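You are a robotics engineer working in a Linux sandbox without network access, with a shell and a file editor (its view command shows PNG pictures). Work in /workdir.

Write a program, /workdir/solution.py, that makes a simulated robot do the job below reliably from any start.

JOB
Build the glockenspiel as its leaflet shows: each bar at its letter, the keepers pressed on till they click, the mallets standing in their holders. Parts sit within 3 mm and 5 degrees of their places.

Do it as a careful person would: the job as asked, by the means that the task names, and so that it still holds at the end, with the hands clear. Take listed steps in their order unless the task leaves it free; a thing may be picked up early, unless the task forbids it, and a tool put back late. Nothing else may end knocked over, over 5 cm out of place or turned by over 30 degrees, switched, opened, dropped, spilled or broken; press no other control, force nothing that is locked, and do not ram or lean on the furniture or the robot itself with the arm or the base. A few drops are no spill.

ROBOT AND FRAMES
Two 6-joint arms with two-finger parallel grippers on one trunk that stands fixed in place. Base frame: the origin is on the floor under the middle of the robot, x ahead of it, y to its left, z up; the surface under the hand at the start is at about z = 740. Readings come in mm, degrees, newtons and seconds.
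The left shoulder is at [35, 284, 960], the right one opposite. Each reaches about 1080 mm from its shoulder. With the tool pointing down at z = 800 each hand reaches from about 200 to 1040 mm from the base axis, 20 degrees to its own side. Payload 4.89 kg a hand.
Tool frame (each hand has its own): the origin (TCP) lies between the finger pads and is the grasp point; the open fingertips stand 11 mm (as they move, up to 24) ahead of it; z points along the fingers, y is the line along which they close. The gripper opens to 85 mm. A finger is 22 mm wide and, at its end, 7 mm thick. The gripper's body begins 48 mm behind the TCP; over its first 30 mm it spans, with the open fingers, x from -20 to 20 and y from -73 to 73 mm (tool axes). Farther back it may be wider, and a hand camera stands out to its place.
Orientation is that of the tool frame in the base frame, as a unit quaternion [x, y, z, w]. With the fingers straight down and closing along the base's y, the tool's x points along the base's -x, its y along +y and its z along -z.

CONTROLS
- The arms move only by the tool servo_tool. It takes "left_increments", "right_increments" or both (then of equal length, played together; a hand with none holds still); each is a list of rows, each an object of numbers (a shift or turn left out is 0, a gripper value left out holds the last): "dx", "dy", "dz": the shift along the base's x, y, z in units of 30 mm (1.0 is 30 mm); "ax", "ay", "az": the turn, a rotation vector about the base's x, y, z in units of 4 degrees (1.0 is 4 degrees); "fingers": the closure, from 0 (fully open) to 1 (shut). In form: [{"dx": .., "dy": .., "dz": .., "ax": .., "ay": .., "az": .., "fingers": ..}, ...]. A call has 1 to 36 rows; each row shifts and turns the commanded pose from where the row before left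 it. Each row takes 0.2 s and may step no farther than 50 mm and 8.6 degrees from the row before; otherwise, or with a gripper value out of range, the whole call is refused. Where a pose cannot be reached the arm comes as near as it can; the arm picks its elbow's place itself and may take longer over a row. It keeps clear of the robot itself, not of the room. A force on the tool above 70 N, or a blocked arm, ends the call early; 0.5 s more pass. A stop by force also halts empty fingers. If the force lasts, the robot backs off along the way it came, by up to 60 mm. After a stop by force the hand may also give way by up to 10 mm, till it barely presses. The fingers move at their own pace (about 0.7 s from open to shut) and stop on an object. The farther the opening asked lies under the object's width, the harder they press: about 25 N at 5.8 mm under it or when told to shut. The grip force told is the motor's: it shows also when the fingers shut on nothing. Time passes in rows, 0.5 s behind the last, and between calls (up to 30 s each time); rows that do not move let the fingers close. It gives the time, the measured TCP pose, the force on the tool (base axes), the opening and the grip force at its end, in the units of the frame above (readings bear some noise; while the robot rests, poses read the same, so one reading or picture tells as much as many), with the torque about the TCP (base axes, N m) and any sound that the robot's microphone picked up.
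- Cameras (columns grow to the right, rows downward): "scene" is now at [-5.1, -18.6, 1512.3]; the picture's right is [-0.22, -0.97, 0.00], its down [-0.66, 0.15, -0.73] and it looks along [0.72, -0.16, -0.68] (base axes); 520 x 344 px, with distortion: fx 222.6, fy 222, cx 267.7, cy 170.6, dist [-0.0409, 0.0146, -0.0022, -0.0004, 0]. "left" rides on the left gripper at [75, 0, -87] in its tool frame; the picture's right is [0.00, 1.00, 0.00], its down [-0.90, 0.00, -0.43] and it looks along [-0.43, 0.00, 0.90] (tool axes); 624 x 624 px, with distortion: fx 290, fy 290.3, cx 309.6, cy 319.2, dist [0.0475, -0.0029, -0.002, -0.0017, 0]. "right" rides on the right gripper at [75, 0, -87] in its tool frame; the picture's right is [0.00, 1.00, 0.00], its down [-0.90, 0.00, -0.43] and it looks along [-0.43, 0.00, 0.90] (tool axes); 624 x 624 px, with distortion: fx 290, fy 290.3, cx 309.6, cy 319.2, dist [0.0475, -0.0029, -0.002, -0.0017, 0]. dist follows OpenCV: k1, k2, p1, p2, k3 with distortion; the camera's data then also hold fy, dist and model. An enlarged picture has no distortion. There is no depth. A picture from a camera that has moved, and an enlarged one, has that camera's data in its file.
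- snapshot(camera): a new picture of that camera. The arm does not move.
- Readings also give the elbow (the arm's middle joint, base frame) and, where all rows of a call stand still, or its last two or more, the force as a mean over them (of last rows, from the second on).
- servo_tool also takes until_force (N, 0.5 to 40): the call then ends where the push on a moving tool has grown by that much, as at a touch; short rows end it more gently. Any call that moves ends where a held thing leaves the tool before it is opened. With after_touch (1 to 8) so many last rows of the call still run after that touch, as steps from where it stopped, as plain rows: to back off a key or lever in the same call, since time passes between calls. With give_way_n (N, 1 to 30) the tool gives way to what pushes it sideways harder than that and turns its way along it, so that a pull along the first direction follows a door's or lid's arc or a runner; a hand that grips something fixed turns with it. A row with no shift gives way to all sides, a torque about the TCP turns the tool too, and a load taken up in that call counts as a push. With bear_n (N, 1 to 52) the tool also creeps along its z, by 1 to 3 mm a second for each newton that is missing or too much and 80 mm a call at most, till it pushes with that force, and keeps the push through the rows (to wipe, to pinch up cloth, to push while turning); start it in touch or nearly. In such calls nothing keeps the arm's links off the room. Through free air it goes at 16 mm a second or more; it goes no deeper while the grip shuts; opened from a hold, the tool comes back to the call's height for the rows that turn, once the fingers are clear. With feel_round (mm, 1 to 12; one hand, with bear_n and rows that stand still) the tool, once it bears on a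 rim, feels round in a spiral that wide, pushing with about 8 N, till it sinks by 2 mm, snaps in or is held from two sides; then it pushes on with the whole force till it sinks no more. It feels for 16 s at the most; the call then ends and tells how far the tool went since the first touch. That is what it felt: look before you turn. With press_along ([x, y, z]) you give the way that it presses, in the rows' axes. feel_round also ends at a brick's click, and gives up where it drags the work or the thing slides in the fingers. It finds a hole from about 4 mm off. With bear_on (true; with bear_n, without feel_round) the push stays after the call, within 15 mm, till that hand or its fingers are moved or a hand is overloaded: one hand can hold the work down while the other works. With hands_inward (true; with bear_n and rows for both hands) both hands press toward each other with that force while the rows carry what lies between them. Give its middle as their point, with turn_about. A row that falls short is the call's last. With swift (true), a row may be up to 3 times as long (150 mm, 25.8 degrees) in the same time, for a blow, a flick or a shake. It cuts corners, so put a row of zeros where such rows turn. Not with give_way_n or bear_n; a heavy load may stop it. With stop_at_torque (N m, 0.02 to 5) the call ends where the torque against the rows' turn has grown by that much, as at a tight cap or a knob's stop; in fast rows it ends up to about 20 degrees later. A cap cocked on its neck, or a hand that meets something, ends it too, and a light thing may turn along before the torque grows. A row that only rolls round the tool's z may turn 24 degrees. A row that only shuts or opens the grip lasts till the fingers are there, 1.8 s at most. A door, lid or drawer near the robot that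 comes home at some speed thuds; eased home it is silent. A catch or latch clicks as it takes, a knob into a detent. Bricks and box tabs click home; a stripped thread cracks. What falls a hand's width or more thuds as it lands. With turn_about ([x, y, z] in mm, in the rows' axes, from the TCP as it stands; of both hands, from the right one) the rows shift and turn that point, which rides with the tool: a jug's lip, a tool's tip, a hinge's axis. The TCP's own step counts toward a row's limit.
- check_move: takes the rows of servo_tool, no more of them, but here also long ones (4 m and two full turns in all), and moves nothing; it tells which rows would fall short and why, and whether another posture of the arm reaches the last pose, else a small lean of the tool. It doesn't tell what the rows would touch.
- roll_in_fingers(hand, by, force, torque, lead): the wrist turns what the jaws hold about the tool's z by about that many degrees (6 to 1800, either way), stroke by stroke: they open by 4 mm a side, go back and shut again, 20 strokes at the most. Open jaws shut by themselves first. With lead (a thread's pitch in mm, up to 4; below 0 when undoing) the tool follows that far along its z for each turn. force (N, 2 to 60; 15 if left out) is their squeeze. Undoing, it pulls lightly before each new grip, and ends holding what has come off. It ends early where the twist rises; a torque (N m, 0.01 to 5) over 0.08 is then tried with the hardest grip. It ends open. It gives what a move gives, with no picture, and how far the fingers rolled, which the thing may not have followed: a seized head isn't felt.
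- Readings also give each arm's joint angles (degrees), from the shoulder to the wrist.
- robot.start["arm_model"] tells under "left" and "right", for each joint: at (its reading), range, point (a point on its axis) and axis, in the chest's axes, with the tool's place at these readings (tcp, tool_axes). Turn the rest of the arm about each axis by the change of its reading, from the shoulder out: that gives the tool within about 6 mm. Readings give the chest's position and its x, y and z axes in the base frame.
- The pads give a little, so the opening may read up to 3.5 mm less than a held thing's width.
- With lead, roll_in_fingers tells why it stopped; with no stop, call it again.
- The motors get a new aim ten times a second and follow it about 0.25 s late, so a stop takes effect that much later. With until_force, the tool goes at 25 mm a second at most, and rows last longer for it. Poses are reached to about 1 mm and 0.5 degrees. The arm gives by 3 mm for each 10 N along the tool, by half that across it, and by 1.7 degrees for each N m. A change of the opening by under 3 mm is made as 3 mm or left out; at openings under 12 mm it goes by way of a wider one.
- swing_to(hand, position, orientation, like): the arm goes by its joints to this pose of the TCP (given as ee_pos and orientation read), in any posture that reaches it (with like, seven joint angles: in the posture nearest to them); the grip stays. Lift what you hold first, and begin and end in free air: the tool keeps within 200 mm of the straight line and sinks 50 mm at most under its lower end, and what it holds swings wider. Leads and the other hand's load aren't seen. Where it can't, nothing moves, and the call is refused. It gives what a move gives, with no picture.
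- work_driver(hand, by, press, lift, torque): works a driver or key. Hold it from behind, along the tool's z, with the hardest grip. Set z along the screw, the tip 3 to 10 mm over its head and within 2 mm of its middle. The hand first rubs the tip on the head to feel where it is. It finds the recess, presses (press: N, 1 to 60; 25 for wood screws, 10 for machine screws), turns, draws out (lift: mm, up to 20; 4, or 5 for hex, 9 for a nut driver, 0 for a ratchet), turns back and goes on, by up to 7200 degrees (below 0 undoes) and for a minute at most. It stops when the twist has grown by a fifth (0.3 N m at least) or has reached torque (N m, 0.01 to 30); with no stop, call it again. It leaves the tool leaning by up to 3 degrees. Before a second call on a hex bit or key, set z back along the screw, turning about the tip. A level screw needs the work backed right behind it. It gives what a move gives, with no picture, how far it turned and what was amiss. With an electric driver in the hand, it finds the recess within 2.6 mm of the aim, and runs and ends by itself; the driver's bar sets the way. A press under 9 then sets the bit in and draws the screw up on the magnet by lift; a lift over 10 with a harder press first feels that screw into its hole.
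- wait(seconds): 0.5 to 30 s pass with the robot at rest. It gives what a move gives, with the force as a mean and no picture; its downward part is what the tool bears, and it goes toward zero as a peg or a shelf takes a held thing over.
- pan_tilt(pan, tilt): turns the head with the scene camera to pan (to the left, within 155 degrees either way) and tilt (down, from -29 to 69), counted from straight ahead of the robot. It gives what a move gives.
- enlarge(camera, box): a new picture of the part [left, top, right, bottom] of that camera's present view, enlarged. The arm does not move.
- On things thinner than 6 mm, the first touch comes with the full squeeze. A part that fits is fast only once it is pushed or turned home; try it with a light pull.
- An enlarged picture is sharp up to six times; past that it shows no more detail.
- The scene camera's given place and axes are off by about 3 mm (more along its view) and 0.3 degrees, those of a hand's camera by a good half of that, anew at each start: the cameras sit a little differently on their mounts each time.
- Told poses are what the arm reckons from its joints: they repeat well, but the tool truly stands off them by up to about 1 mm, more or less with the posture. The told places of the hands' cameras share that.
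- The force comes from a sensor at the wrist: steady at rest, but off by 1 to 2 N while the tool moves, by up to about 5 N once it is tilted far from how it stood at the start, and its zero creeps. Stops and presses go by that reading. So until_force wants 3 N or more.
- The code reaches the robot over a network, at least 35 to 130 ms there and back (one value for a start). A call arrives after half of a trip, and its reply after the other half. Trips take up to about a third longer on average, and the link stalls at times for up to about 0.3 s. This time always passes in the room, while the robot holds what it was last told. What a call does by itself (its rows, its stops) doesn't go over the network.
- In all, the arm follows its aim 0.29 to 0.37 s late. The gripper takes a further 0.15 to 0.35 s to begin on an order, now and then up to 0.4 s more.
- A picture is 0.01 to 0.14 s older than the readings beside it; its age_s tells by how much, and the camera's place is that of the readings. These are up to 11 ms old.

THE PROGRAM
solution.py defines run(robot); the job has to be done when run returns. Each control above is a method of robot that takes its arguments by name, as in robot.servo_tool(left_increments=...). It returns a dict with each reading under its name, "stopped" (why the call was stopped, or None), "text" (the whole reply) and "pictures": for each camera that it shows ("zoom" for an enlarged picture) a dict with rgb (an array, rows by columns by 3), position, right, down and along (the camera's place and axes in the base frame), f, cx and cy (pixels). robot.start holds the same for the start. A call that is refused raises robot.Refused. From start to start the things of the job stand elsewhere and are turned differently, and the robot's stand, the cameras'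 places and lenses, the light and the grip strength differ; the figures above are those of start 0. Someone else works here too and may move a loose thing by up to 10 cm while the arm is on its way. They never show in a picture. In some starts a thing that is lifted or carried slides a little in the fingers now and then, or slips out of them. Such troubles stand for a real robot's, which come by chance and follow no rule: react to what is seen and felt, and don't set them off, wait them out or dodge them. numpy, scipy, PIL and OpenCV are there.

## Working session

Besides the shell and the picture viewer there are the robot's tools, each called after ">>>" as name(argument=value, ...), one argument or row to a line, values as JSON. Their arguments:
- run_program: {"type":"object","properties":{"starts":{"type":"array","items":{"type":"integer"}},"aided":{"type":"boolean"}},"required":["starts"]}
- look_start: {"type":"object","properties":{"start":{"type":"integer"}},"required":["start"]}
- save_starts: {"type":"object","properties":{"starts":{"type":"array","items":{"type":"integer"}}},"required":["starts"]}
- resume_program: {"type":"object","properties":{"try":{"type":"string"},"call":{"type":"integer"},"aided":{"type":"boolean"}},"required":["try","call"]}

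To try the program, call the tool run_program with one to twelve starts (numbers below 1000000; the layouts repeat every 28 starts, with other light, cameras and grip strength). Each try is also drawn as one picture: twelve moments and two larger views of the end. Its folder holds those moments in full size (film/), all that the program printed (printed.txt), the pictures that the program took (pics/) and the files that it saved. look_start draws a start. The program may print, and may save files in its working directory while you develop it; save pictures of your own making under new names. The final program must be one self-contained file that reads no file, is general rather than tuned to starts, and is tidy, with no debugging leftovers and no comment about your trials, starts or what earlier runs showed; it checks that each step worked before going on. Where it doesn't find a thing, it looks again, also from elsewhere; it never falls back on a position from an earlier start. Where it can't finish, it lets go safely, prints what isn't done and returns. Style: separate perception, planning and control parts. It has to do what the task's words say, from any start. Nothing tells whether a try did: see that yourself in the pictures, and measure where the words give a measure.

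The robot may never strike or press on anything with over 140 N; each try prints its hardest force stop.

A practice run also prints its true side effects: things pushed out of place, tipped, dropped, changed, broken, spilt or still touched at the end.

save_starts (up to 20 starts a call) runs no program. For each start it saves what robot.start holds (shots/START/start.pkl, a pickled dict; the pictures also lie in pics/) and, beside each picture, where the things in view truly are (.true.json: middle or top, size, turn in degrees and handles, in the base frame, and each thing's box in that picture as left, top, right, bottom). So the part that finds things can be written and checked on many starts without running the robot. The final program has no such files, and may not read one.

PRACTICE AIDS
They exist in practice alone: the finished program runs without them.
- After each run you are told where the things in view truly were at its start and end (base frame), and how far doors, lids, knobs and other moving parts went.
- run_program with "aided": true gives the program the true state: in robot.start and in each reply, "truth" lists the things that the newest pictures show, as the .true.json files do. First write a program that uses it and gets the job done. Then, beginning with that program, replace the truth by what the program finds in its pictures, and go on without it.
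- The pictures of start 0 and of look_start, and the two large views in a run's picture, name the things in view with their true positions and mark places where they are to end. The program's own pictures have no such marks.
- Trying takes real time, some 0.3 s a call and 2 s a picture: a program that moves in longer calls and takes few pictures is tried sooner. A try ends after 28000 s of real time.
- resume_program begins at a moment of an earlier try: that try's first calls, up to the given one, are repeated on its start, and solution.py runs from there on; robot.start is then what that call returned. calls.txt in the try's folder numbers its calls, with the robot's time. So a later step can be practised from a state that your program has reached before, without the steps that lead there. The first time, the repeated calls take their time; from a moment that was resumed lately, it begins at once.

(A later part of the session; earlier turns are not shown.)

```bash
cd /workdir && cat src/d_find.py
```

```text
MAT_GREY = 70.0


def colour_gains(picture, frame):
    """Gains that make the mat in front of the frame a plain grey."""
    plan = Plan(picture, frame @ pose((-150, 0, MAT_Z)), 50, 150, 2.0)
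    red, _ = tints(plan.rgb)
    return MAT_GREY / np.median(plan.rgb[plan.seen & (red < np.percentile(red[plan.seen], 50))], axis=0)


def outline(picture, kind, where):
    """Points along the part's outline in its own axes, with the outline's direction at each."""
    points, directions = [], []
    for cloud in kind.solids + kind.marks:
        local = place(inverse(picture.camera) @ where, cloud)
        flat = local[:, :2] / np.maximum(local[:, 2:], 5)
        corners = cloud[cv2.convexHull(flat.astype(np.float32) * 1000, returnPoints=False)[:, 0]]
        sides = np.roll(corners, -1, axis=0) - corners
        counts = np.clip(np.round(length(sides, axis=1) / 1.3), 1, 30).astype(int)
        shares = np.concatenate([(np.arange(count) + 0.5) / count for count in counts])
        sides = sides.repeat(counts, axis=0)
        points.append(corners.repeat(counts, axis=0) + sides * shares[:, None])
        directions.append(sides / length(sides, axis=1, keepdims=True))
    return np.vstack(points), np.vstack(directions)


def nearest_edges(picture, points, directions, reach):
    """For each point, the edge across its direction: pixel, normal, pixels per mm, and strength."""
    pixels = picture.pixels(points)
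    tangents = picture.pixels(points + 0.1 * directions) - pixels
    tangents /= np.maximum(length(tangents, axis=1, keepdims=True), 1e-9)
    normals = tangents[:, ::-1] * [1, -1]
    scale = picture.focal[0] / np.maximum(place(inverse(picture.camera), points)[:, 2], 5)
    step = np.maximum(reach * scale / 16, 0.3)
    offsets = np.arange(-20, 21)
    across = pixels[:, None] + normals[:, None] * (step[:, None] * offsets)[..., None]
    profile = sum(cv2.remap(picture.rgb, (across + aside * tangents[:, None]).astype(np.float32), None,
                            cv2.INTER_LINEAR) for aside in (-1.5, 0, 1.5)) / 3
    slope = length(ndimage.gaussian_filter1d(profile, 1.5, axis=1, order=1), axis=2)
    contrast = slope * 4 / (ndimage.gaussian_filter1d(length(profile, axis=2), 3, axis=1) + 15)
    peaks = (slope >= np.roll(slope, 1, 1)) & (slope >= np.roll(slope, -1, 1)) & (np.abs(offsets) < 18)
    best = np.argmax(np.sqrt(contrast) * peaks * np.exp(-0.5 * (offsets / 11) ** 2), axis=1).clip(1, 39)
    index = np.arange(len(points))
    before, at, after = (slope[index, best + k] for k in (-1, 0, 1))
    offset = offsets[best] + np.clip(0.5 * (after - before) / np.maximum(2 * at - before - after, 1e-6), -0.5, 0.5)
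    strength = np.clip(contrast[index, best] / 0.15, 0, 1) * picture.shows(points)
    return pixels + normals * (offset * step)[:, None], normals, scale, strength


def fit_part(picture, kind, guess, spread, reach=4.0):
    """Moves the part's outline onto the picture's edges; `spread` says how far off the guess may be."""
    change, spread = np.zeros(6), np.asarray(spread, float)
    for reach in np.geomspace(reach, 0.6, 6):
        where = nudged(guess, change)
        points, directions = outline(picture, kind, where)
        edges, normals, scale, strength = nearest_edges(picture, place(where, points),
                                                        directions @ where[:3, :3].T, reach)

        def misses(trial):
            return np.sum((picture.pixels(place(nudged(guess, trial), points)) - edges) * normals, 1) / scale

        slopes = np.stack([misses(change + 0.01 * axis) - misses(change) for axis in np.eye(6)], 1) / 0.01
        tolerance = max(0.25 * reach, 0.4 / np.median(scale))
        for _ in range(4):
            miss = misses(change)
            weight = strength / (tolerance ** 2 + miss ** 2) / 2
            change = change - np.linalg.solve(slopes.T * weight @ slopes + np.diag(spread ** -2),
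                                              slopes.T @ (weight * miss) + change / spread ** 2)
    on_edge = strength * np.exp(-0.5 * (misses(change) / tolerance) ** 2)
    return Part(kind, nudged(guess, change), on_edge.mean(), picture)


def best_of(parts):
    return max(parts, key=lambda part: part.support)


def best_fit(picture, kind, guesses, spread, reach=4.0):
    return best_of(fit_part(picture, kind, guess, spread, reach) for guess in guesses)


def strip_heading(picture, middle, radii, half_width):
    """The direction in which a strip of this width runs from the point."""
    headings = np.arange(0, 360, 1.0)
    grid = lattice(radii, np.array([-1, 1]).repeat(2) * half_width + [-2.5, 2, -2, 2.5]).reshape(-1, 3)
    colours = picture.colours(np.stack([place(pose(middle, heading), grid) for heading in headings]))
    logs = np.log(colours + 10).reshape(len(headings), -1, 4, 3)
    edges = np.minimum(length(logs[:, :, 0] - logs[:, :, 1], axis=2), length(logs[:, :, 2] - logs[:, :, 3], axis=2))
    return headings[np.argmax(ndimage.gaussian_filter1d(np.minimum(edges, 0.8).mean(1), 1, mode="wrap"))]


def fit_long_part(picture, kind, mark, plate, levels, from_mark=np.eye(4)):
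    """The part that runs along x through `mark`: lying at one of these levels, or else leaning on something."""
    def guess(z, lean):
        point, along = picture.at_height(mark[:3, 3], plate + z), mark[:3, 0]
        up = np.cross(along, np.cross(picture.eye - point, along))
        x, y, rise = along * np.cos(np.radians(lean)) + up / length(up) * np.sin(np.radians(lean))
        return pose(point, np.degrees(np.arctan2(y, x)), -np.degrees(np.arcsin(rise))) @ from_mark

    spread, reach = {FELT: ((8, 3, 8, 3, 3, 2), 6), MALLET: ((6, 3, 3, 2, 3, 0.01), 4)}.get(kind, ((3, 3, 8, 2, 4, 3), 4))
    lying = best_fit(picture, kind, [guess(z, 0) for z in levels], spread, reach)
    if lying.support > 0.6 or not picture.shows(lying.corners).all():
        return lying
    guesses = [guess(z, lean) for z in range(0, 60, 14) for lean in np.arange(-3, 4) * 1800 / kind.size]
    leaning = best_fit(picture, kind, guesses, np.multiply(spread, 2.5), 6.0)
    leaning = fit_part(picture, kind, leaning.pose, np.multiply(spread, 2.5))
    return leaning if leaning.support > lying.support + 0.1 else lying


def find_felts(picture, plan, frame):
    for middle, long, short, heading, _ in plan.blobs(is_felt(plan.rgb), 1200, 9000):
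        if long > 230 and short < 25:
            yield fit_long_part(picture, FELT, pose(middle, heading), frame[2, 3], (MAT_Z + 5, 5, CHANNEL_Z + 5))


def find_bars(picture, plan, frame):
    red, blue = tints(plan.rgb)
    dots = []
    for strength in (0.75, 0.5, 0.3, 0.18):
        for middle, long, short, _, cells in plan.blobs(np.hypot(red, blue) > strength, 120, 420):
            if long < 1.35 * short and len(cells[0]) * plan.cell ** 2 > 0.95 * long * short \
                    and all(length(middle - dot) > 10 for dot, _ in dots):
                dots.append((middle, np.median(plan.rgb[cells], axis=0)))
    for middle, colour in dots:
        hue = cv2.cvtColor(np.float32([[colour]]), cv2.COLOR_RGB2HSV)[0, 0, 0]
        off = np.abs((DOT_HUES - hue + 180) % 360 - 180)
        heading = strip_heading(picture, middle, np.arange(-52, 53, 4), 12.5)
        levels = np.array([RACK_Z, MAT_Z, FELT_Z]) + 5
        yield best_of(fit_long_part(picture, BARS[note], pose(middle, heading), frame[2, 3], levels, pose((0, 0, -2.5)))
                      for note in np.flatnonzero(off < off.min() + 12))


def black_spots(plan):
    """Points amid black patches of about a keeper's size."""
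    green = np.where(plan.rgb.any(2), plan.rgb[..., 1], MAT_GREY)
    shade = np.log(cv2.GaussianBlur(green, (0, 0), 1.2 / plan.cell) + 6)

    def around(radius):
        steps = np.round(ring(radius, 0)[::round(radius / 3), :2] / plan.cell).astype(int)
        return np.sort([np.roll(shade, step, (0, 1)) for step in steps], axis=0)

    darkness = around(12.5)[4] - around(4.0)[-3]
    peaks = (darkness == ndimage.maximum_filter(darkness, round(14 / plan.cell))) & (darkness > 0.2)
    return plan.points[peaks & plan.seen & (np.hypot(*tints(cv2.blur(plan.rgb, (5, 5)))) < 0.45)]


def slide_keeper(picture, guess):
    """A keeper at that place near the guess where it is most plainly dark within its outline and light without."""
    points, _ = outline(picture, KEEPER, guess)
    shifts = lattice(*[np.linspace(-6, 6, 21)] * 2).reshape(-1, 1, 3)
    inner, outer = (np.log(picture.colours(place(guess, points * scale) + shifts)[..., 1] + 6) for scale in (0.9, 1.1))
    scores = np.clip((outer - inner) / 0.25, -1, 1).mean(1)
    return Part(KEEPER, shifted(guess, shifts[scores.argmax(), 0]), scores.max())


def fit_lying_keeper(picture, middle):
    """Seen from the side a keeper is nearly square, so each of the four sides is tried as its top."""
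    keeper = best_of(slide_keeper(picture, pose(middle, heading, 90)) for heading in range(0, 90, 15))
    for turns, shifts in (((0, 90), (0,)), ((0, 90, 180, 270), (-1.5, 0, 1.5))):
        guesses = [keeper.pose @ pose(roll=turn) @ pose((0, 0, shift)) for turn in turns for shift in shifts]
        keeper = best_fit(picture, KEEPER, guesses, (2, 2, 2, 10, 2, 0.01), 2.0)
    return keeper


def find_keepers(picture, plan, frame):
    for point in black_spots(plan):
        on_frame = over_plate(place(inverse(frame), point), -10)
        levels = frame[2, 3] + np.array((0, FELT_Z + 5) if on_frame else (MAT_Z, TABLE_Z))
        middles = [picture.at_height(point, level + 7) for level in levels]
        guesses = [slide_keeper(picture, pose(middle)).pose for middle in middles]
        keeper = best_fit(picture, KEEPER, guesses, (2, 2, 2, 2, 2, 0.01), 2.0)
        if keeper.support < 0.85:
            lying = best_of(fit_lying_keeper(picture, middle) for middle in middles)
            keeper = lying if lying.support > keeper.support + 0.05 else keeper
        if keeper.support > (0.85 if on_frame else 0.6):
            yield keeper


def find_balls(plan, most):
    red, blue = tints(plan.rgb)
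    return [middle for middle, long, short, _, _ in plan.blobs((blue > 0.4) & (red < 0.1), 270, most) if long < 1.8 * short]


def find_mallets(picture, plan, frame):
    for middle in find_balls(plan, 1000):
        ball = picture.at_height(middle, frame[2, 3])
        heading = strip_heading(picture, ball, np.arange(20, 195, 4), 4) + 180
        yield best_of(fit_long_part(picture, MALLET, pose(ball, heading), frame[2, 3], (MAT_Z + 13,),
                                    pose(pitch=pitch) @ pose((0, 0, -MALLET_HEAD))) for pitch in (90, 88))


FINDERS = {"felt": find_felts, "bar": find_bars, "keeper": find_keepers, "mallet": find_mallets}


def find_parts(picture, frame, area, family):
    """The parts of this family that lie between the points of `area`."""
    low, high = area.min(0), area.max(0)
    half = (high - low)[:2] / 2
    plan = Plan(picture, pose((low + high) / 2), *half, max(half.max() / 330, 0.4))
    plan.seen &= place(inverse(frame), plan.points)[..., 0] < 135
    return [part for part in FINDERS[family](picture, plan, frame) if part.support > 0.4]


def grounded(part, plate):
    """The part fitted anew as lying flat or standing straight on the nearest of the kit's levels, if it does."""
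    yaw, pitch, roll = angles(part.pose)
    if part.kind is MALLET:
        return part
    if part.kind is KEEPER:
        axis = part.pose[:3, 2]
        tilt = np.degrees(np.arccos(axis[2]))
        square = pose(part.middle, np.degrees(np.arctan2(axis[1], axis[0])) * (tilt > 45), 90 * round(tilt / 90))
    else:
        square = pose(part.middle, yaw)
    half_height = part.middle[2] - Part(part.kind, square).foot
    levels = plate + half_height + np.array([TABLE_Z, MAT_Z, *((RACK_Z,) if part.kind in BARS else ())])
    level = levels[np.argmin(np.abs(levels - part.middle[2]))]
    askew = part.kind is not KEEPER and length(difference(part.pose, square)[1][:2]) > 4
    if askew or abs(level - part.middle[2]) > 4:
        return part
    square[:3, 3] = part.picture.at_height(part.middle, level)
    upright = np.abs(square[2, :3])
    spread = np.r_[2 - 1.9 * upright, 0.02 + 3 * upright]
    return fit_part(part.picture, part.kind, square, spread, 1.5)


def fit_held(picture, kind, guess, gap):
    """Where a held part is; felt and rubber are squashed to the width of the grip."""
    squash = (1, min((gap - 0.45) / kind.width, 1), 1) if kind in (FELT, KEEPER) else 1
    squashed = replace(kind, solids=tuple(solid * squash for solid in kind.solids))
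    spread = {FELT: (0.05, 1, 0.5, 0.5, 1, 1), KEEPER: (1, 1, 1, 0.5, 0.5, 0.01)}.get(kind, (2, 1, 1.5, 1, 4, 1))
    return replace(fit_part(picture, squashed, guess, spread), kind=kind)


def fit_mallet_end(picture, guess):
    """Where a held mallet is, the height of its lower end being known."""
    guesses = [guess @ pose(pitch=pitch) for pitch in (0, -3, 3, -6, 6)]
    return replace(best_fit(picture, MALLET_FOOT, guesses, (0.5, 1, 0.02, 1, 3, 0.01)), kind=MALLET)


def shows_hole(keeper):
    """Whether the keeper's upper end has the hole in it."""
    middle, rim = (keeper.picture.colours(place(keeper.pose, ring(radius, 7))[None]).mean() for radius in (1.0, 3.8))
    return middle < 0.7 * rim


def cluttered(picture, points):
    """Which of these points lie over something else than the bare mat."""
    return (np.hypot(*tints(picture.colours(points[None])[0])) > 0.25) & picture.shows(points)


def over_board(part, points, level):
    """Which of these points, around a part on the table, lie over the board with the mat or over its rim."""
    picture = part.picture
    probes = points[:, None] * (1, 1, 0) + ring(4.5, level)
    local = place(inverse(part.pose), picture.at_height(probes, part.middle[2]))
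    beside = np.any(np.abs(local) > np.abs(part.kind.corners).max(0) + 2, axis=2)
    grey = np.subtract(*tints(picture.colours(probes))) < 0.18
    return (grey & beside & picture.shows(probes)).mean(1) > 0.08


def offset(part, where):
    """By how many mm the picture shows the part's outline off the outline that it would have at this pose."""
    points = [[0, 0, -7], [0, 0, 7]] if part.kind is KEEPER else part.kind.corners
    camera = part.picture.camera
    return length(sight_misses(camera, camera, place(part.pose, points), place(where, points)), axis=1).max()


def sits(picture, kind, where):
    """Whether the picture shows a part at this pose; a mallet may lean a little in its holder."""
    if kind is MALLET:
        head = where @ pose((0, 0, MALLET_HEAD))
        return any(length(ball - head[:3, 3]) < 18 for ball in find_balls(Plan(picture, head, 35, 35, 0.5), 600))
    if kind is FELT:
        return np.median(np.add(*tints(Plan(picture, where @ pose((0, 0, 5)), 146, 2, 0.5).rgb))) > 0.55
    part = fit_part(picture, kind, where, (2, 2, 2, 1, 1, 1), 3)
    return part.support > 0.45 and offset(part, where) < 2.5
```

```bash
cd /workdir && cat src/e_plan.py src/f_move.py
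```

```text
# =============================================================================
# Planning
# =============================================================================
class Reach:
    """Tells how far an arm is from being stretched out."""

    def __init__(self, model, chest):
        points, axes = np.array(model["point"], float), np.array(model["axis"], float)
        sideways = axes[1] / length(axes[1])
        flat = points - np.outer(points @ sideways, sideways)
        self.base = points[0] + chest
        self.links = length(flat[3] - flat[1]) + length(flat[4] - flat[3])
        self.offset = (points[5] - points[0]) @ sideways
        self.forearm_to_wrist = length(flat[6] - flat[5] - axes[6] * ((flat[6] - flat[5]) @ axes[6]))
        self.wrist_to_tip = abs((np.array(model["tcp"]) - points[5]) @ axes[6]) + FINGERTIP

    def spare(self, hand):
        up = hand[:3, 2]
        wrist = hand[:3, 3] + up * self.wrist_to_tip - self.base
        heading = np.arctan2(wrist[1], wrist[0]) - np.arcsin(np.clip(self.offset / length(wrist[:2]), -1, 1))
        ahead = np.array([np.cos(heading), np.sin(heading), 0])
        link = np.cross([-ahead[1], ahead[0], 0], up)
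        end = wrist - self.forearm_to_wrist * link / length(link)
        return self.links - np.hypot(end @ ahead, end[2])

    def drawn_in(self, hand, margin=4.0):
        """The pose, moved towards the arm's base if it is out of reach."""
        for _ in range(3):
            inward = (self.base - hand[:3, 3]) * [1, 1, 0]
            hand = shifted(hand, inward / length(inward) * max(0.0, margin - self.spare(hand)))
        return hand


def viewpoint(reach, point, distance, yaw=0.0, pitch=0.0, roll=0.0):
    """The hand pose whose camera shows the point clear of the fingers, leaning back if it must."""
    upright = pose((0, 0, 0), yaw, pitch, roll) @ pose((75 - 0.14 * distance, 0, distance - 111))
    inward = reach.base - point
    heading = np.degrees(np.arctan2(inward[1], inward[0]))
    for lean in range(0, 41, 4):
        hand = pose(point, heading, lean) @ pose(yaw=-heading) @ upright
        if reach.spare(hand) > 12:
            break
    return hand


@dataclass(eq=False)
class Hold:
    """A hand's pose in a part's axes; it still grips when it is `slack` mm higher."""
    pose: np.ndarray
    cost: float
    slack: float


def flat_holds(kind, depth, alongs, pitches, rolls):
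    """Holds across a felt or a bar, with the fingertips' middle at `depth(pitch)`."""
    for along, aside, pitch, roll in itertools.product(alongs, (0, -2.5, 2.5), pitches, rolls):
        where = pose((along, aside, depth(pitch)), 0, pitch, roll)
        edges = place(where, lattice((-11, 11), (-kind.width / 2, kind.width / 2)))[..., 2]
        bite = kind.corners[:, 2].max() - edges.min(0).max()
        yield Hold(where, 0.3 * abs(along) + 4 * abs(aside) + 0.4 * abs(pitch) * (kind is FELT), bite - 2.5)


def holds(part, cramped):
    """The ways to hold a part; fewer if it is to go among others."""
    def corner_at(height):
        return lambda pitch: height + 11 * abs(np.sin(np.radians(pitch)))

    if part.kind is FELT:
        alongs, pitches = ((0, -38, 38), (0, -10)) if cramped else (range(-114, 115, 19), (15, 0, -10, -25))
        return list(flat_holds(FELT, corner_at(0.5), alongs, pitches, (0,)))
    if part.kind in BARS:
        choices = [((0,), (0, -10, -15, -20, -25), (0, -5, 5, -10, 10))]
        if not cramped:
            alongs = np.linspace(-1, 1, 11) * (part.kind.size / 2 - 10)
            choices += [((0, -12), (-25, -33), (-13, 13, -16, 16)), (alongs, (30, 15, 0, -15, -30), (0, -10, 10))]
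        return [hold for choice in choices for hold in flat_holds(part.kind, lambda pitch: -4, *choice)]
    if part.kind is MALLET:
        return [Hold(pose(pitch=pitch) @ pose((0, 0, -4), yaw), 0, 5.5) for pitch, yaw in ((-50, 0), (-90, 0), (-90, 180))]
    if tilt(part.pose) < 45:
        return [Hold(pose((-0.16 * pitch, 0, corner_at(-4.5)(pitch)), 0, pitch), 0, 3 if cramped else 8)
                for pitch in (0, -10, -15, -20, -25, -30)]
    level = pose(pitch=-tilt(part.pose))
    by_sides = [Hold(level @ pose((-along * np.sign(lean), 0, 1), 0, lean) @ pose(yaw=yaw), along, 8)
                for lean in (35, -35) for along in (2, 5) for yaw in (0, 180)]
    by_ends = [Hold(level @ pose(yaw=yaw) @ pose((aside, 0, -3.5)), abs(aside), 8) for yaw in (90, -90) for aside in (0, -7, 7)]
    return by_sides + by_ends


def tilt(where):
    return np.degrees(np.arccos(np.clip(where[2, 2], -1, 1)))


def twins(kind, where):
    """The poses in which the part looks as it does at this one."""
    spins = kind in (KEEPER, MALLET) and abs(where[2, 2]) > 0.7
    return [where @ pose(yaw=yaw) for yaw in range(0, 360, 15 if spins else 180)]


@dataclass(eq=False)
class Transfer:
    """A hand takes a part at `start` and brings it to `end`; `hold` is the hand's pose in the part's axes."""
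    cost: float
    hand: object
    kind: Kind
    hold: np.ndarray
    slack: float
    start: np.ndarray
    end: np.ndarray


class Planner:
    """Chooses the hand, the hold and, where one hold won't do, a place for changing it."""

    def __init__(self, hands, loose, filled):
        self.hands, self.loose, self.filled = hands, loose, filled
        self.blocked, self.balls = [], []

    def strain(self, hand, frame, where):
        """How awkward a pose is for the hand; without end if it is out of reach or the hand would hit something."""
        spare = min(hand.reach.spare(where), hand.reach.spare(raised(where, 30))) if where[2, 2] > 0.5 else 0
        if spare < 9:
            return np.inf
        yaw, pitch, roll = angles(where)
        local = inverse(frame) @ where
        body = place(local, HAND_BODY)
        hits = np.any(body[:, 2] < skyline(body)) or np.any(body[:, 0] > LEAFLET_X)
        for x, y, z in place(inverse(local), np.reshape(self.balls, (-1, 3))):
            hits |= -120 < x < 80 and abs(y) < 95 and z > -20
        if hits or abs(yaw) > 125:
            return np.inf
        return 0.2 * abs(pitch) + 0.5 * abs(roll) + 0.02 * abs(yaw) + 0.4 * max(22 - spare, 0)

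    def crowding(self, part, frame, hand):
        """How much of the fingers, and of some room around them, would be within other things."""
        room = place(hand, finger_points(part.kind.width + PLAY + 3) * (1.15, 1, 1))
        crowded = np.zeros(len(room), bool)
        for other in self.loose:
            if length(other.middle - hand[:3, 3]) < other.kind.size + 30:
                crowded |= other.contains(room)
        if part.picture and part.foot > frame[2, 3] + TABLE_Z + 4:
            local = place(inverse(frame), room)
            crowded |= cluttered(part.picture, room) & (local[:, 2] < MAT_Z + 17) & ~over_plate(local, -3)
        return crowded.sum()

    def grips(self, part, frame, hold, cramped):
        """Cost, part pose and lift of each way to take the part by this hold, the fingers clear of the ground."""
        plate = frame[2, 3]
        for start in twins(part.kind, part.pose):
            if (start @ hold.pose)[2, 2] < 0.5:
                continue
            fingers = place(start @ hold.pose, finger_points(part.kind.width + PLAY))
            if part.foot < plate + TABLE_Z + 4:
                floor = np.where(over_board(part, fingers, plate + MAT_Z), MAT_Z, TABLE_Z)
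            else:
                floor = ground(place(inverse(frame), fingers), self.filled)
            lift = max((plate + floor + 1.2 - fingers[:, 2]).max(), 0)
            hand = raised(start @ hold.pose, lift)
            failures = sum(length(np.concatenate(difference(hand, other))) < 15 for other in self.blocked)
            if lift <= hold.slack and not (failures and cramped):
                yield hold.cost + 3 * lift + 40 * failures + self.crowding(part, frame, hand), start, lift

    def transfer(self, part, frame, ends, cramped):
        """The easiest way to bring the part to one of these (cost, pose) pairs, or None."""
        best, least = None, np.inf
        for hold in sorted(holds(part, cramped), key=lambda hold: hold.cost):
            grips = list(self.grips(part, frame, hold, cramped)) if hold.cost + min(ends, key=first)[0] < least else []
            for hand in self.hands if grips else ():
                take, start, lift = min(((cost + self.strain(hand, frame, raised(start @ hold.pose, lift)), start, lift)
                                         for cost, start, lift in grips), key=first)
                if take >= least:
                    continue
                held = inverse(start) @ raised(start @ hold.pose, lift)
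                put, end = min(((cost + self.strain(hand, frame, end @ held) + length(difference(start, end)[1]) / 45, end)
                                for cost, end in ends), key=first)
                if take + put < least:
                    least = take + put
                    best = Transfer(least, hand, part.kind, held, hold.slack - lift, start, end)
        return best

    def to_seat(self, part, frame, seat):
        if part.kind is KEEPER and tilt(part.pose) > 45:
            return None
        rolls = (0, -5, 5, -10, 10, -15, 15, -20, 20) if seat.kind is FELT else (0,)
        ends = [(0.5 * abs(roll), resting(seat.kind, end @ pose(roll=roll), Part(seat.kind, end).foot))
                for end in twins(seat.kind, frame @ seat.pose) for roll in rolls]
        return self.transfer(part, frame, ends, cramped=True)

    def to_press(self, frame, top):
        """The hand and its pose for pressing with the shut fingertips on a keeper's top."""
        ends = [top @ pose(pitch=pitch) @ pose((9 * (pitch < 0), 0, 0)) for pitch in range(0, -31, -5)]
        cost, hand, end = min(((self.strain(hand, frame, end), hand, end) for hand in self.hands for end in ends), key=first)
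        if cost == np.inf:
            raise Trouble("it is out of reach")
        return hand, end

    def to_spot(self, part, frame, seat, spots):
        """The way to the spot from which the part gets to its seat best; a toppled keeper is turned towards upright."""
        ends = []
        for spot in spots:
            onward = self.to_seat(Part(part.kind, spot), frame, seat)
            cost = onward.cost if onward else 200
            if part.kind is KEEPER and tilt(part.pose) > 45:
                ways = [(0, yaw, tilt(part.pose) - 70) for yaw in range(0, 360, 30)]
                ways += [(50, yaw, tilt(part.pose)) for yaw in (120, 180, 240)]
                ends += [(cost + extra, resting(KEEPER, pose(spot[:3, 3], yaw, pitch), Part(KEEPER, spot).foot))
                         for extra, yaw, pitch in ways]
            else:
                ends += [(cost, end) for end in twins(part.kind, spot)]
        return self.transfer(part, frame, ends, cramped=False) if ends else None


def first(items):
    return items[0]


def resting(kind, where, level):
    """The pose, raised or lowered till the part's lowest point is at this level."""
    return raised(where, level - Part(kind, where).foot)


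def free_spots(kind, frame, rack_slots, others):
    """Poses at which a part can be put down clear of the others: on the mat before the frame, or on a rack."""
    lying = pose(yaw=90, pitch=88 if kind is MALLET else 0)
    spots = [resting(kind, frame @ pose((x, y, 0)) @ lying, frame[2, 3] + MAT_Z)
             for x in (-130, -160) for y in ((-100, -20, 60) if kind is KEEPER else (-20,))]
    if kind in BARS:
        spots = [*rack_slots, *spots]

    def spine(part):
        ends = part.corners[np.argsort(part.kind.corners[:, np.ptp(part.kind.corners, axis=0).argmax()])[[0, -1]]]
        return np.linspace(*ends, 30)[:, :2]

    return [spot for spot in spots if all(
        length(spine(Part(kind, spot))[:, None] - spine(other), axis=2).min() > 24 for other in others)]


# =============================================================================
# Control
# =============================================================================
class Hand:
    """One arm with its gripper and camera."""

    def __init__(self, robot, side):
        self.robot, self.side = robot, side
        self.reading = robot.start
        self.reach = Reach(robot.start["arm_model"][side], np.array(robot.start["chest position"]))
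        self.mount, self.gains = np.zeros(6), np.ones(3)
        self.first_picture = Picture(robot.start["pictures"][side])
        self.camera_in_hand = inverse(self.pose) @ self.first_picture.camera

    @property
    def pose(self):
        tcp = pose(self.reading[f"{self.side}_ee_pos"])
        tcp[:3, :3] = Rotation.from_quat(self.reading[f"{self.side}_orientation"]).as_matrix()
        return tcp @ inverse(TCP_IN_HAND)

    @property
    def gap(self):
        return self.reading[f"{self.side}_finger_gap"]

    @property
    def force(self):
        return np.array(self.reading[f"{self.side}_ft_force"])

    @property
    def torque(self):
        return np.array(self.reading[f"{self.side}_ft_torque"])

    def as_first_seen(self, where, points):
        """Points that stand to the first picture as these would to a picture taken from `where`."""
        return place(self.first_picture.camera @ inverse(where @ self.camera_in_hand), points)

    def would_show(self, where, points):
        return self.first_picture.shows(self.as_first_seen(where, points))

    def look(self, points):
        """An enlarged picture of that part of the view which holds these points."""
        pixels = self.first_picture.pixels(self.as_first_seen(self.pose, points))
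        size = np.array(self.first_picture.rgb.shape[1::-1])
        low, high = np.clip(pixels.min(0) - 8, 0, size), np.clip(pixels.max(0) + 8, 0, size)
        side = np.clip((high - low).max(), size.min() / 6, size.min())
        corner = np.clip((low + high - side) / 2, 0, size - side)
        reply = self.robot.enlarge(camera=self.side, box=[int(edge) for edge in (*corner, *(corner + side))])
        return Picture(reply["pictures"]["zoom"], self.mount, self.gains)

    def play(self, rows, **options):
        """Runs rows in as many calls as they need; tells whether a force stopped them."""
        for first in range(0, len(rows), 36):
            self.reading = self.robot.servo_tool(**{f"{self.side}_increments": rows[first:first + 36]}, **options)
            if self.reading["stopped"]:
                return True
        return False

    def rows_through(self, poses):
        tcps = [where @ TCP_IN_HAND for where in (self.pose, *poses)]
        return [row(*difference(a, b)) for a, b in zip(tcps, tcps[1:])]

    def move(self, *targets, gap=None, pace=30.0):
        """Glides through free air to each of these poses in turn."""
        path, start = [], self.pose
        for target in targets:
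            path += glide(start, target, pace)
            start = target
        rows = self.rows_through([self.reach.drawn_in(where) for where in path])
        if gap is not None:
            rows[0]["fingers"] = 1 - gap / FULL_GAP
        if self.play(rows):
            raise Trouble(f"a move was stopped: {self.reading['stopped']}")

    def travel(self, target, height, gap=None, pace=30.0):
        """Goes up to this height, across, and down to the target."""
        start = self.pose
        corners = [raised(end, height - end[2, 3]) for end in (start, target) if end[2, 3] < height - 2]
        self.move(*corners, target, gap=gap, pace=pace)

    def settle(self, target):
        """Takes out what is left of the way to the target, in the servo's smallest steps."""
        if length(difference(self.pose, target)[0]) > 6:
            self.move(target)
        for _ in range(4):
            shift, turn = difference(self.pose @ TCP_IN_HAND, target @ TCP_IN_HAND)
            if length(shift) > 8:
                raise Trouble(f"the {self.side} hand does not get to its place")
            shift = np.round(shift / SERVO_SHIFT) * SERVO_SHIFT * (np.abs(shift) > 0.6 * SERVO_SHIFT)
            turn = np.round(turn / SERVO_TURN) * SERVO_TURN * (np.abs(turn) > 0.6 * SERVO_TURN)
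            if not (shift.any() or turn.any()):
                return
            self.play([row(shift, turn), {}])

    def set_gap(self, gap):
        self.play([{"fingers": 1 - gap / FULL_GAP}])

    @property
    def squeezes(self):
        return self.reading[f"{self.side}_gripper_force"] > 5

    def holds(self, kind):
        return self.squeezes and kind.width - 4 < self.gap < kind.width + 2.5

    def feel(self, way, force, step=1.0):
        """Goes this way till it meets that force; tells how many mm of the way are left."""
        goal, count = self.pose[:3, 3] + way, int(np.ceil(length(way) / step))
        self.play([row(np.divide(way, count))] * count, until_force=force)
        return (goal - self.pose[:3, 3]) @ way / length(way)

    def bear(self, force, rows=({},) * 5, **options):
        """Pushes straight down with this force while the rows run."""
        self.play(list(rows), bear_n=force, press_along=[0, 0, -1], **options)

    def heard_click(self):
        return any(line.startswith("heard") and ("snap" in line or "click" in line)
                   for line in self.reading["text"].splitlines())


def row(shift, turn=(0, 0, 0)):
    values = [*np.divide(shift, 30), *np.divide(turn, 4)]
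    return {name: float(value) for name, value in zip(("dx", "dy", "dz", "ax", "ay", "az"), values)}


def glide(start, end, pace):
    """Poses along a straight way, one for each row, slow at both ends."""
    turn = angles(end) - angles(start)
    shift = end[:3, 3] - start[:3, 3]
    tcp_way = length(shift) + np.radians(np.abs(turn).sum()) * FINGERTIP
    count = int(np.ceil(max(tcp_way / pace, np.abs(turn).sum() / 5.0, 1)))
    shares = (1 - np.cos(np.pi * np.arange(1, count + 1) / count)) / 2
    return [pose(start[:3, 3] + share * shift, *(angles(start) + share * turn)) for share in shares]
```

```bash
cd /workdir && cat src/g_job.py
```

```text
# =============================================================================
# The job
# =============================================================================
TRIES = 12
CARRY_Z, OVER_MALLETS_Z = 62.0, 250.0
OVERVIEWS = ((830, -160), (830, -380), (700, -250), (800, 0))
CALIBRATION_VIEWS = ((0, 0, 0), (80, 0, 0), (0, -32, 0), (0, -10, 25), (-60, -10, 0))
SURVEYS = (lattice((-165, -20), (-300, -20, 260)).reshape(-1, 3),
           lattice((-260, -90, 30), (-400, -160, 120, 360)).reshape(-1, 3))
QUARTERS = [box(85, 110, 0) + (x, y, 0) for x in (-85, 55) for y in (-95, 95)]
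PECKS = {FELT: ((0, 0), (0, 1), (0, -1), (0, 2), (0, -2), (1, 0), (-1, 0), (1, 1), (-1, 1), (1, -1), (-1, -1)),
         MALLET: ((0, 0), (2, 0), (-2, 0), (0, 2), (0, -2), (2, 2), (-2, 2), (2, -2), (-2, -2))}
LETTER_ROW = box(18, 148, 0) + LETTERS.mean(0)


class Builder:
    """Finds each part, brings it to its seat and checks it there."""

    def __init__(self, robot):
        self.hands = {side: Hand(robot, side) for side in ("right", "left")}
        self.hand = self.hands["right"]
        self.frame = pose((0, 0, ROUGH_PLATE_HEIGHT))
        self.loose, self.rack_slots, self.filled = [], [], []
        self.planner = Planner(list(self.hands.values()), self.loose, self.filled)
        self.held = None

    # ---- getting about ----
    def level(self, z):
        return self.frame[2, 3] + z

    def clear_height(self):
        return self.level(OVER_MALLETS_Z if self.planner.balls else CARRY_Z + 10)

    def park(self, hand):
        hand.travel(pose((480, 480 * np.sign(hand.reach.base[1]), 1020)), self.clear_height() + 40, gap=0)

    def use(self, hand):
        if hand is not self.hand:
            self.park(self.hand)
            self.hand = hand

    def view(self, point, distance, yaw=0.0):
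        """Brings a camera over the point; the hand in use does it unless the other has to lean much less."""
        if length((point - self.frame[:3, 3])[:2]) < 330:
            distance = max(distance, self.clear_height() + 111 - point[2])
        views = {hand: viewpoint(hand.reach, point, distance, yaw) for hand in self.hands.values()}
        self.use(min(views, key=lambda hand: tilt(views[hand]) + 10 * (hand is not self.hand)))
        self.hand.travel(views[self.hand], self.clear_height())

    # ---- the frame ----
    def find_frame(self):
        """Seeks the frame from several places; tells whether it was found."""
        for x, y in OVERVIEWS:
            point = np.array([x, y * -np.sign(self.hand.reach.base[1]), self.level(0)])
            self.hand.travel(viewpoint(self.hand.reach, point, 390 if self.planner.balls else 340), self.clear_height())
            frame = search_frame(self.hand.look(box(400, 400, 0) + point), self.level(0))
            if frame is not None:
                self.frame = frame
                return True
        return False

    def calibrate_camera(self, hand):
        self.use(hand)
        side = np.sign(hand.reach.base[1])
        point, pictures = place(self.frame, (-80, 40 * side, 0)), []
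        for yaw, pitch, roll in CALIBRATION_VIEWS:
            hand.move(viewpoint(hand.reach, point, 210, yaw, pitch, -side * roll))
            pictures.append(hand.look(place(self.frame, LETTER_ROW)))
        hand.mount, self.frame = calibrate(pictures, self.frame)
        hand.gains = colour_gains(pictures[0], self.frame)

    def track(self):
        """Takes the frame's pose anew from its letters; tells whether they showed."""
        frame = track_frame(self.hand.look(place(self.frame, LETTER_ROW)), self.frame)
        if frame is not None:
            self.frame = frame
        return frame is not None

    def check_frame(self):
        """Looks whether the frame stands where it did, and seeks it if not."""
        for _ in range(2):
            self.view(place(self.frame, LETTERS.mean(0)), 260)
            if self.track() or not self.find_frame():
                return

    # ---- finding parts ----
    def note(self, parts):
        for part in parts:
            seats = [place(self.frame, seat.pose[:3, 3]) for seat in self.filled if seat.kind.family == part.kind.family]
            seated = any(length(part.picture.at_height(part.middle, seat[2]) - seat) < 12 for seat in seats)
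            known = [other for other in self.loose
                     if other.kind.family == part.kind.family and length((other.middle - part.middle)[:2]) < 10]
            if not seated and all(part.support > other.support - 0.1 for other in known):
                self.loose[:] = [other for other in self.loose if other not in known] + [part]

    def examine(self, hint):
        """Looks closely at a place where a part was seen; gives the part that is there, if any."""
        self.view(hint.middle, 170 + 0.45 * hint.kind.size)
        area = hint.surroundings(25)
        parts = find_parts(self.hand.look(area), self.frame, area, hint.kind.family)
        self.loose.remove(hint)
        self.note(parts)
        parts = [part for part in parts if part in self.loose and part.kind is hint.kind]
        if not parts:
            return None
        part = min(parts, key=lambda part: length(part.middle - hint.middle))
        self.loose.remove(part)
        part = grounded(part, self.frame[2, 3])
        if part.kind is KEEPER and tilt(part.pose) < 45 and shows_hole(part):
            part.pose = part.pose @ pose(pitch=180)
        return part

    def locate(self, seat, near):
        """Finds a loose part for the seat, first where one was seen, then all over the table."""
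        views = [(point, yaw) for points, yaw in zip(SURVEYS, (0, 20))
                 for point in sorted(place(self.frame, points), key=lambda point: length(point - near))]
        while True:
            for _ in range(12):
                hints = [part for part in self.loose if part.kind is seat.kind]
                if not hints:
                    break
                part = self.examine(min(hints, key=lambda hint: length(hint.middle - near) + 500 * (hint.support < 0.7)))
                if part:
                    return part
            if not views:
                raise Trouble(f"no {seat.kind.name} is to be seen")
            point, yaw = views.pop(0)
            self.view(point, 300, yaw)
            for area in (QUARTERS if seat.kind is KEEPER else [box(170, 210, 0)]) + point:
                self.note(find_parts(self.hand.look(area), self.frame, area, seat.kind.family))

    # ---- handling parts ----
    def take(self, move):
        hand, kind = move.hand, move.kind
        self.use(hand)
        hand.travel(move.start @ move.hold @ pose((0, 0, 30)), self.clear_height(), gap=kind.width + PLAY)
        level = np.abs(move.start[2, :3])
        picture = hand.look(Part(kind, move.start).surroundings(8))
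        spread = np.r_[1.5 - 1.2 * level, 0.1 + 1.0 * level] * (0.02 if kind is FELT else 1, 1, 1, 1, 1, 1)
        part = fit_part(picture, kind, move.start, spread, 3.0)
        if part.support < 0.3:
            raise Trouble(f"the {kind.name} is no longer where it was")
        grip = part.pose @ move.hold
        hand.settle(grip @ pose((0, 0, 30)))
        unloaded = hand.force[2]
        self.planner.blocked.append(grip)
        if hand.feel(grip[:3, 3] - hand.pose[:3, 3], 5, step=2) > np.clip(move.slack, 1.5, 4):
            raise Trouble(f"something is in the way of the fingers at the {kind.name}")
        if not hand.reading["stopped"]:
            hand.settle(grip)
        hand.set_gap(0)
        if not hand.holds(kind):
            raise Trouble(f"the fingers missed the {kind.name}")
        grip = hand.pose
        hand.feel((0, 0, 16), 12, step=4)
        if unloaded - hand.force[2] > 4.5:
            hand.move(grip)
            raise Trouble(f"the {kind.name} does not come along")
        self.planner.blocked.clear()
        move.hold = inverse(part.pose) @ grip
        move.hold[1, 3] = 0
        self.held = move
        self.check_grip(kind)
        if kind in BARS and abs(part.foot - self.level(RACK_Z)) < 2:
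            self.rack_slots.append(part.pose)

    def carry(self, move, end):
        """Brings the held part over `end`."""
        hand, kind = move.hand, move.kind
        now = hand.pose @ inverse(move.hold)
        heights = [(resting(kind, where, self.level(CARRY_Z)) @ move.hold)[2, 3] for where in (now, end)]
        hand.travel(raised(end @ move.hold, heights[1] - (end @ move.hold)[2, 3]), max(heights))
        self.check_grip(kind)

    def check_grip(self, kind):
        if not self.hand.holds(kind):
            raise Trouble(f"the {kind.name} slipped out of the fingers")

    def measure_hold(self, move):
        hand = move.hand
        guess = Part(move.kind, hand.pose @ inverse(move.hold))
        part = fit_held(hand.look(guess.surroundings(8)), move.kind, guess.pose, hand.gap)
        move.hold = inverse(part.pose) @ hand.pose

    def sight(self, move, end):
        """Holds the part where the camera also shows the frame's letters, and measures both."""
        hand = move.hand
        camera = (end @ move.hold @ hand.camera_in_hand)[:3, 3]
        places = [resting(move.kind, self.frame @ shifted(end, (-back, 0, 0)), self.level(CARRY_Z))
                  for back in np.arange(0, 141, 20) + max(camera[0] + 112, 0)]
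        letters = place(self.frame, LETTERS)
        places.sort(key=lambda over: hand.would_show(shifted(over @ move.hold, (10, 0, 0)), letters).sum() < 4)
        for over in places[:4]:
            self.carry(move, over)
            if self.track():
                return self.stand_mallet(move, end) if move.kind is MALLET else self.measure_hold(move)
        raise Trouble("the frame's letters do not show")

    def stand_mallet(self, move, end):
        """Stands the mallet on the plate before the holders, and measures where its end is."""
        hand = move.hand
        self.carry(move, self.frame @ shifted(end, (-60 - end[0, 3], 0, 0)))
        hand.move(raised(hand.pose, 25 - CARRY_Z))
        hand.feel((0, 0, -40), 3, step=1.5)
        if not hand.reading["stopped"]:
            raise Trouble("the mallet does not meet the plate")
        self.track()
        guess = Part(MALLET_FOOT, resting(MALLET, hand.pose @ inverse(move.hold), self.level(0)))
        part = fit_mallet_end(hand.look(guess.surroundings(20)), guess.pose)
        move.hold = inverse(part.pose) @ hand.pose
        hand.move(raised(hand.pose, HOLDER_Z + 12))

    def lower(self, seat, home):
        """Lowers the held part into its seat, feeling for the way in; tells whether it went in."""
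        hand, above = self.hand, raised(home, seat.depth + 3)
        hand.travel(above, hand.pose[2, 3] - 1)
        on_pins = seat.kind not in PECKS
        for x, y in PECKS.get(seat.kind, [(0, 0)]):
            self.check_grip(seat.kind)
            if hand.pose[2, 3] < above[2, 3] - 5:
                hand.move(raised(hand.pose, above[2, 3] - hand.pose[2, 3]))
            hand.settle(shifted(above, self.frame[:3, :3] @ (x, y, 0)))
            hand.feel((0, 0, -seat.depth - 6), 4 if seat.kind is MALLET else 7)
            if on_pins and hand.pose[2, 3] - home[2, 3] > seat.slack:
                hand.bear(10, feel_round=4)
            if hand.pose[2, 3] - home[2, 3] < seat.slack:
                return True
        return False

    def insert(self, move, seat):
        """Puts the held part into its seat and lets go; tells whether it clicked."""
        end = inverse(self.frame) @ move.end
        for _ in range(3):
            self.sight(move, end)
            if self.lower(seat, self.frame @ end @ move.hold):
                break
        else:
            raise Trouble("it does not go in")
        if seat.kind is MALLET:
            self.planner.balls.append(place(seat.pose, (0, 0, MALLET_HEAD)))
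        clicked = seat.kind is KEEPER and (self.hand.heard_click() or self.press(22) or self.press(30))
        self.release(seat.kind)
        return clicked

    def press(self, force):
        """Presses down; tells whether something clicked."""
        self.hand.bear(force)
        return self.hand.heard_click()

    def press_keeper(self, seat):
        """Presses the seat's keeper with the shut fingertips; tells whether it is home."""
        hand, end = self.planner.to_press(self.frame, self.frame @ seat.pose @ pose((0, 0, 7)))
        self.use(hand)
        hand.travel(raised(end, 12), self.clear_height(), gap=0)
        hand.settle(raised(end, 12))
        hand.feel((0, 0, -16), 5)
        home = self.press(35) or hand.pose[2, 3] - end[2, 3] < 0.8
        hand.move(raised(hand.pose, 20))
        return home

    def put_down(self, move):
        self.carry(move, move.end)
        self.measure_hold(move)
        home = move.end @ move.hold
        move.hand.move(raised(home, 15))
        move.hand.feel((0, 0, -19), 3, step=1.5)
        self.release(move.kind)
        self.loose.append(Part(move.kind, move.end))

    def release(self, kind):
        """Opens the fingers a little and backs off along them."""
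        self.held = None
        self.hand.set_gap(max(kind.width, self.hand.gap) + (5 if kind in BARS else PLAY))
        self.hand.move(self.hand.pose @ pose((0, 0, 60 if kind is MALLET else 40)))

    def let_go(self, kind):
        """After trouble: puts down what the hand still holds, and gets clear."""
        move, hand = self.held, self.hand
        if move and hand.holds(kind):
            spots = free_spots(kind, self.frame, self.rack_slots, self.loose)
            ends = [move.start, *(end for spot in spots for end in twins(kind, spot))]
            move.end = min(ends, key=lambda end: self.planner.strain(hand, self.frame, end @ move.hold))
            self.put_down(move)
        elif hand.squeezes:
            self.release(kind)
        self.held = None

    # ---- seats ----
    def is_filled(self, seat):
        """Looks, if need be from two places, whether the seat's part sits in it."""
        x, y, _ = seat.pose[:3, 3]
        for aside in (0, -1 if y > 0 else 1):
            if seat.kind is MALLET:
                self.view(place(self.frame, (x - 25, y + 50 - 30 * aside, 100)), 260)
            else:
                self.view(place(self.frame, (-25, y + 50 * aside, FELT_Z)), 200 + 0.35 * seat.kind.size)
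            self.track()
            due = Part(seat.kind, self.frame @ seat.pose)
            if sits(self.hand.look(due.surroundings(20 if seat.kind is MALLET else 10)), seat.kind, due.pose):
                return True
        return False

    def put_in(self, move, seat):
        self.take(move)
        clicked = self.insert(move, seat)
        if not clicked and not (self.is_filled(seat) and (seat.kind is not KEEPER or self.press_keeper(seat))):
            if seat.kind is MALLET:
                self.planner.balls.pop()
            self.loose.append(Part(seat.kind, self.frame @ seat.pose))
            raise Trouble("it does not sit right")
        self.filled.append(seat)

    def advance(self, part, seat):
        """Brings the part into its seat, or else to where it is easier to take."""
        if move := self.planner.to_seat(part, self.frame, seat):
            self.put_in(move, seat)
        elif move := self.planner.to_spot(part, self.frame, seat, free_spots(part.kind, self.frame, self.rack_slots, self.loose)):
            self.take(move)
            self.put_down(move)
        else:
            raise Trouble("it is out of reach")

    def fill(self, seat):
        near = place(self.frame, seat.pose[:3, 3] * (0, 2, 0) + (-120, 0, 0))
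        for _ in range(TRIES):
            try:
                self.advance(self.locate(seat, near), seat)
                if seat in self.filled:
                    return
                near = self.hand.pose[:3, 3]
            except Trouble as trouble:
                print(f"{seat.name}: {trouble}")
                near = self.hand.pose[:3, 3]
                self.let_go(seat.kind)
                self.check_frame()
        raise Trouble(f"the {seat.name} could not be put in")

    def prepare(self):
        self.park(self.hands["left"])
        self.hand.set_gap(0)
        if not self.find_frame():
            raise Trouble("the frame is not to be seen")
        for side in ("left", "right"):
            self.calibrate_camera(self.hands[side])

    def build(self):
        self.prepare()
        for seat in SEATS:
            self.fill(seat)


def run(robot):
    builder = Builder(robot)
    try:
        builder.build()
    except (Trouble, robot.Refused) as trouble:
        print(f"Stopped: {trouble}")
    builder.park(builder.hand)
    left = [seat.name for seat in SEATS if seat not in builder.filled]
    print("Not done: " + ", ".join(left) if left else "The glockenspiel is built.")
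```

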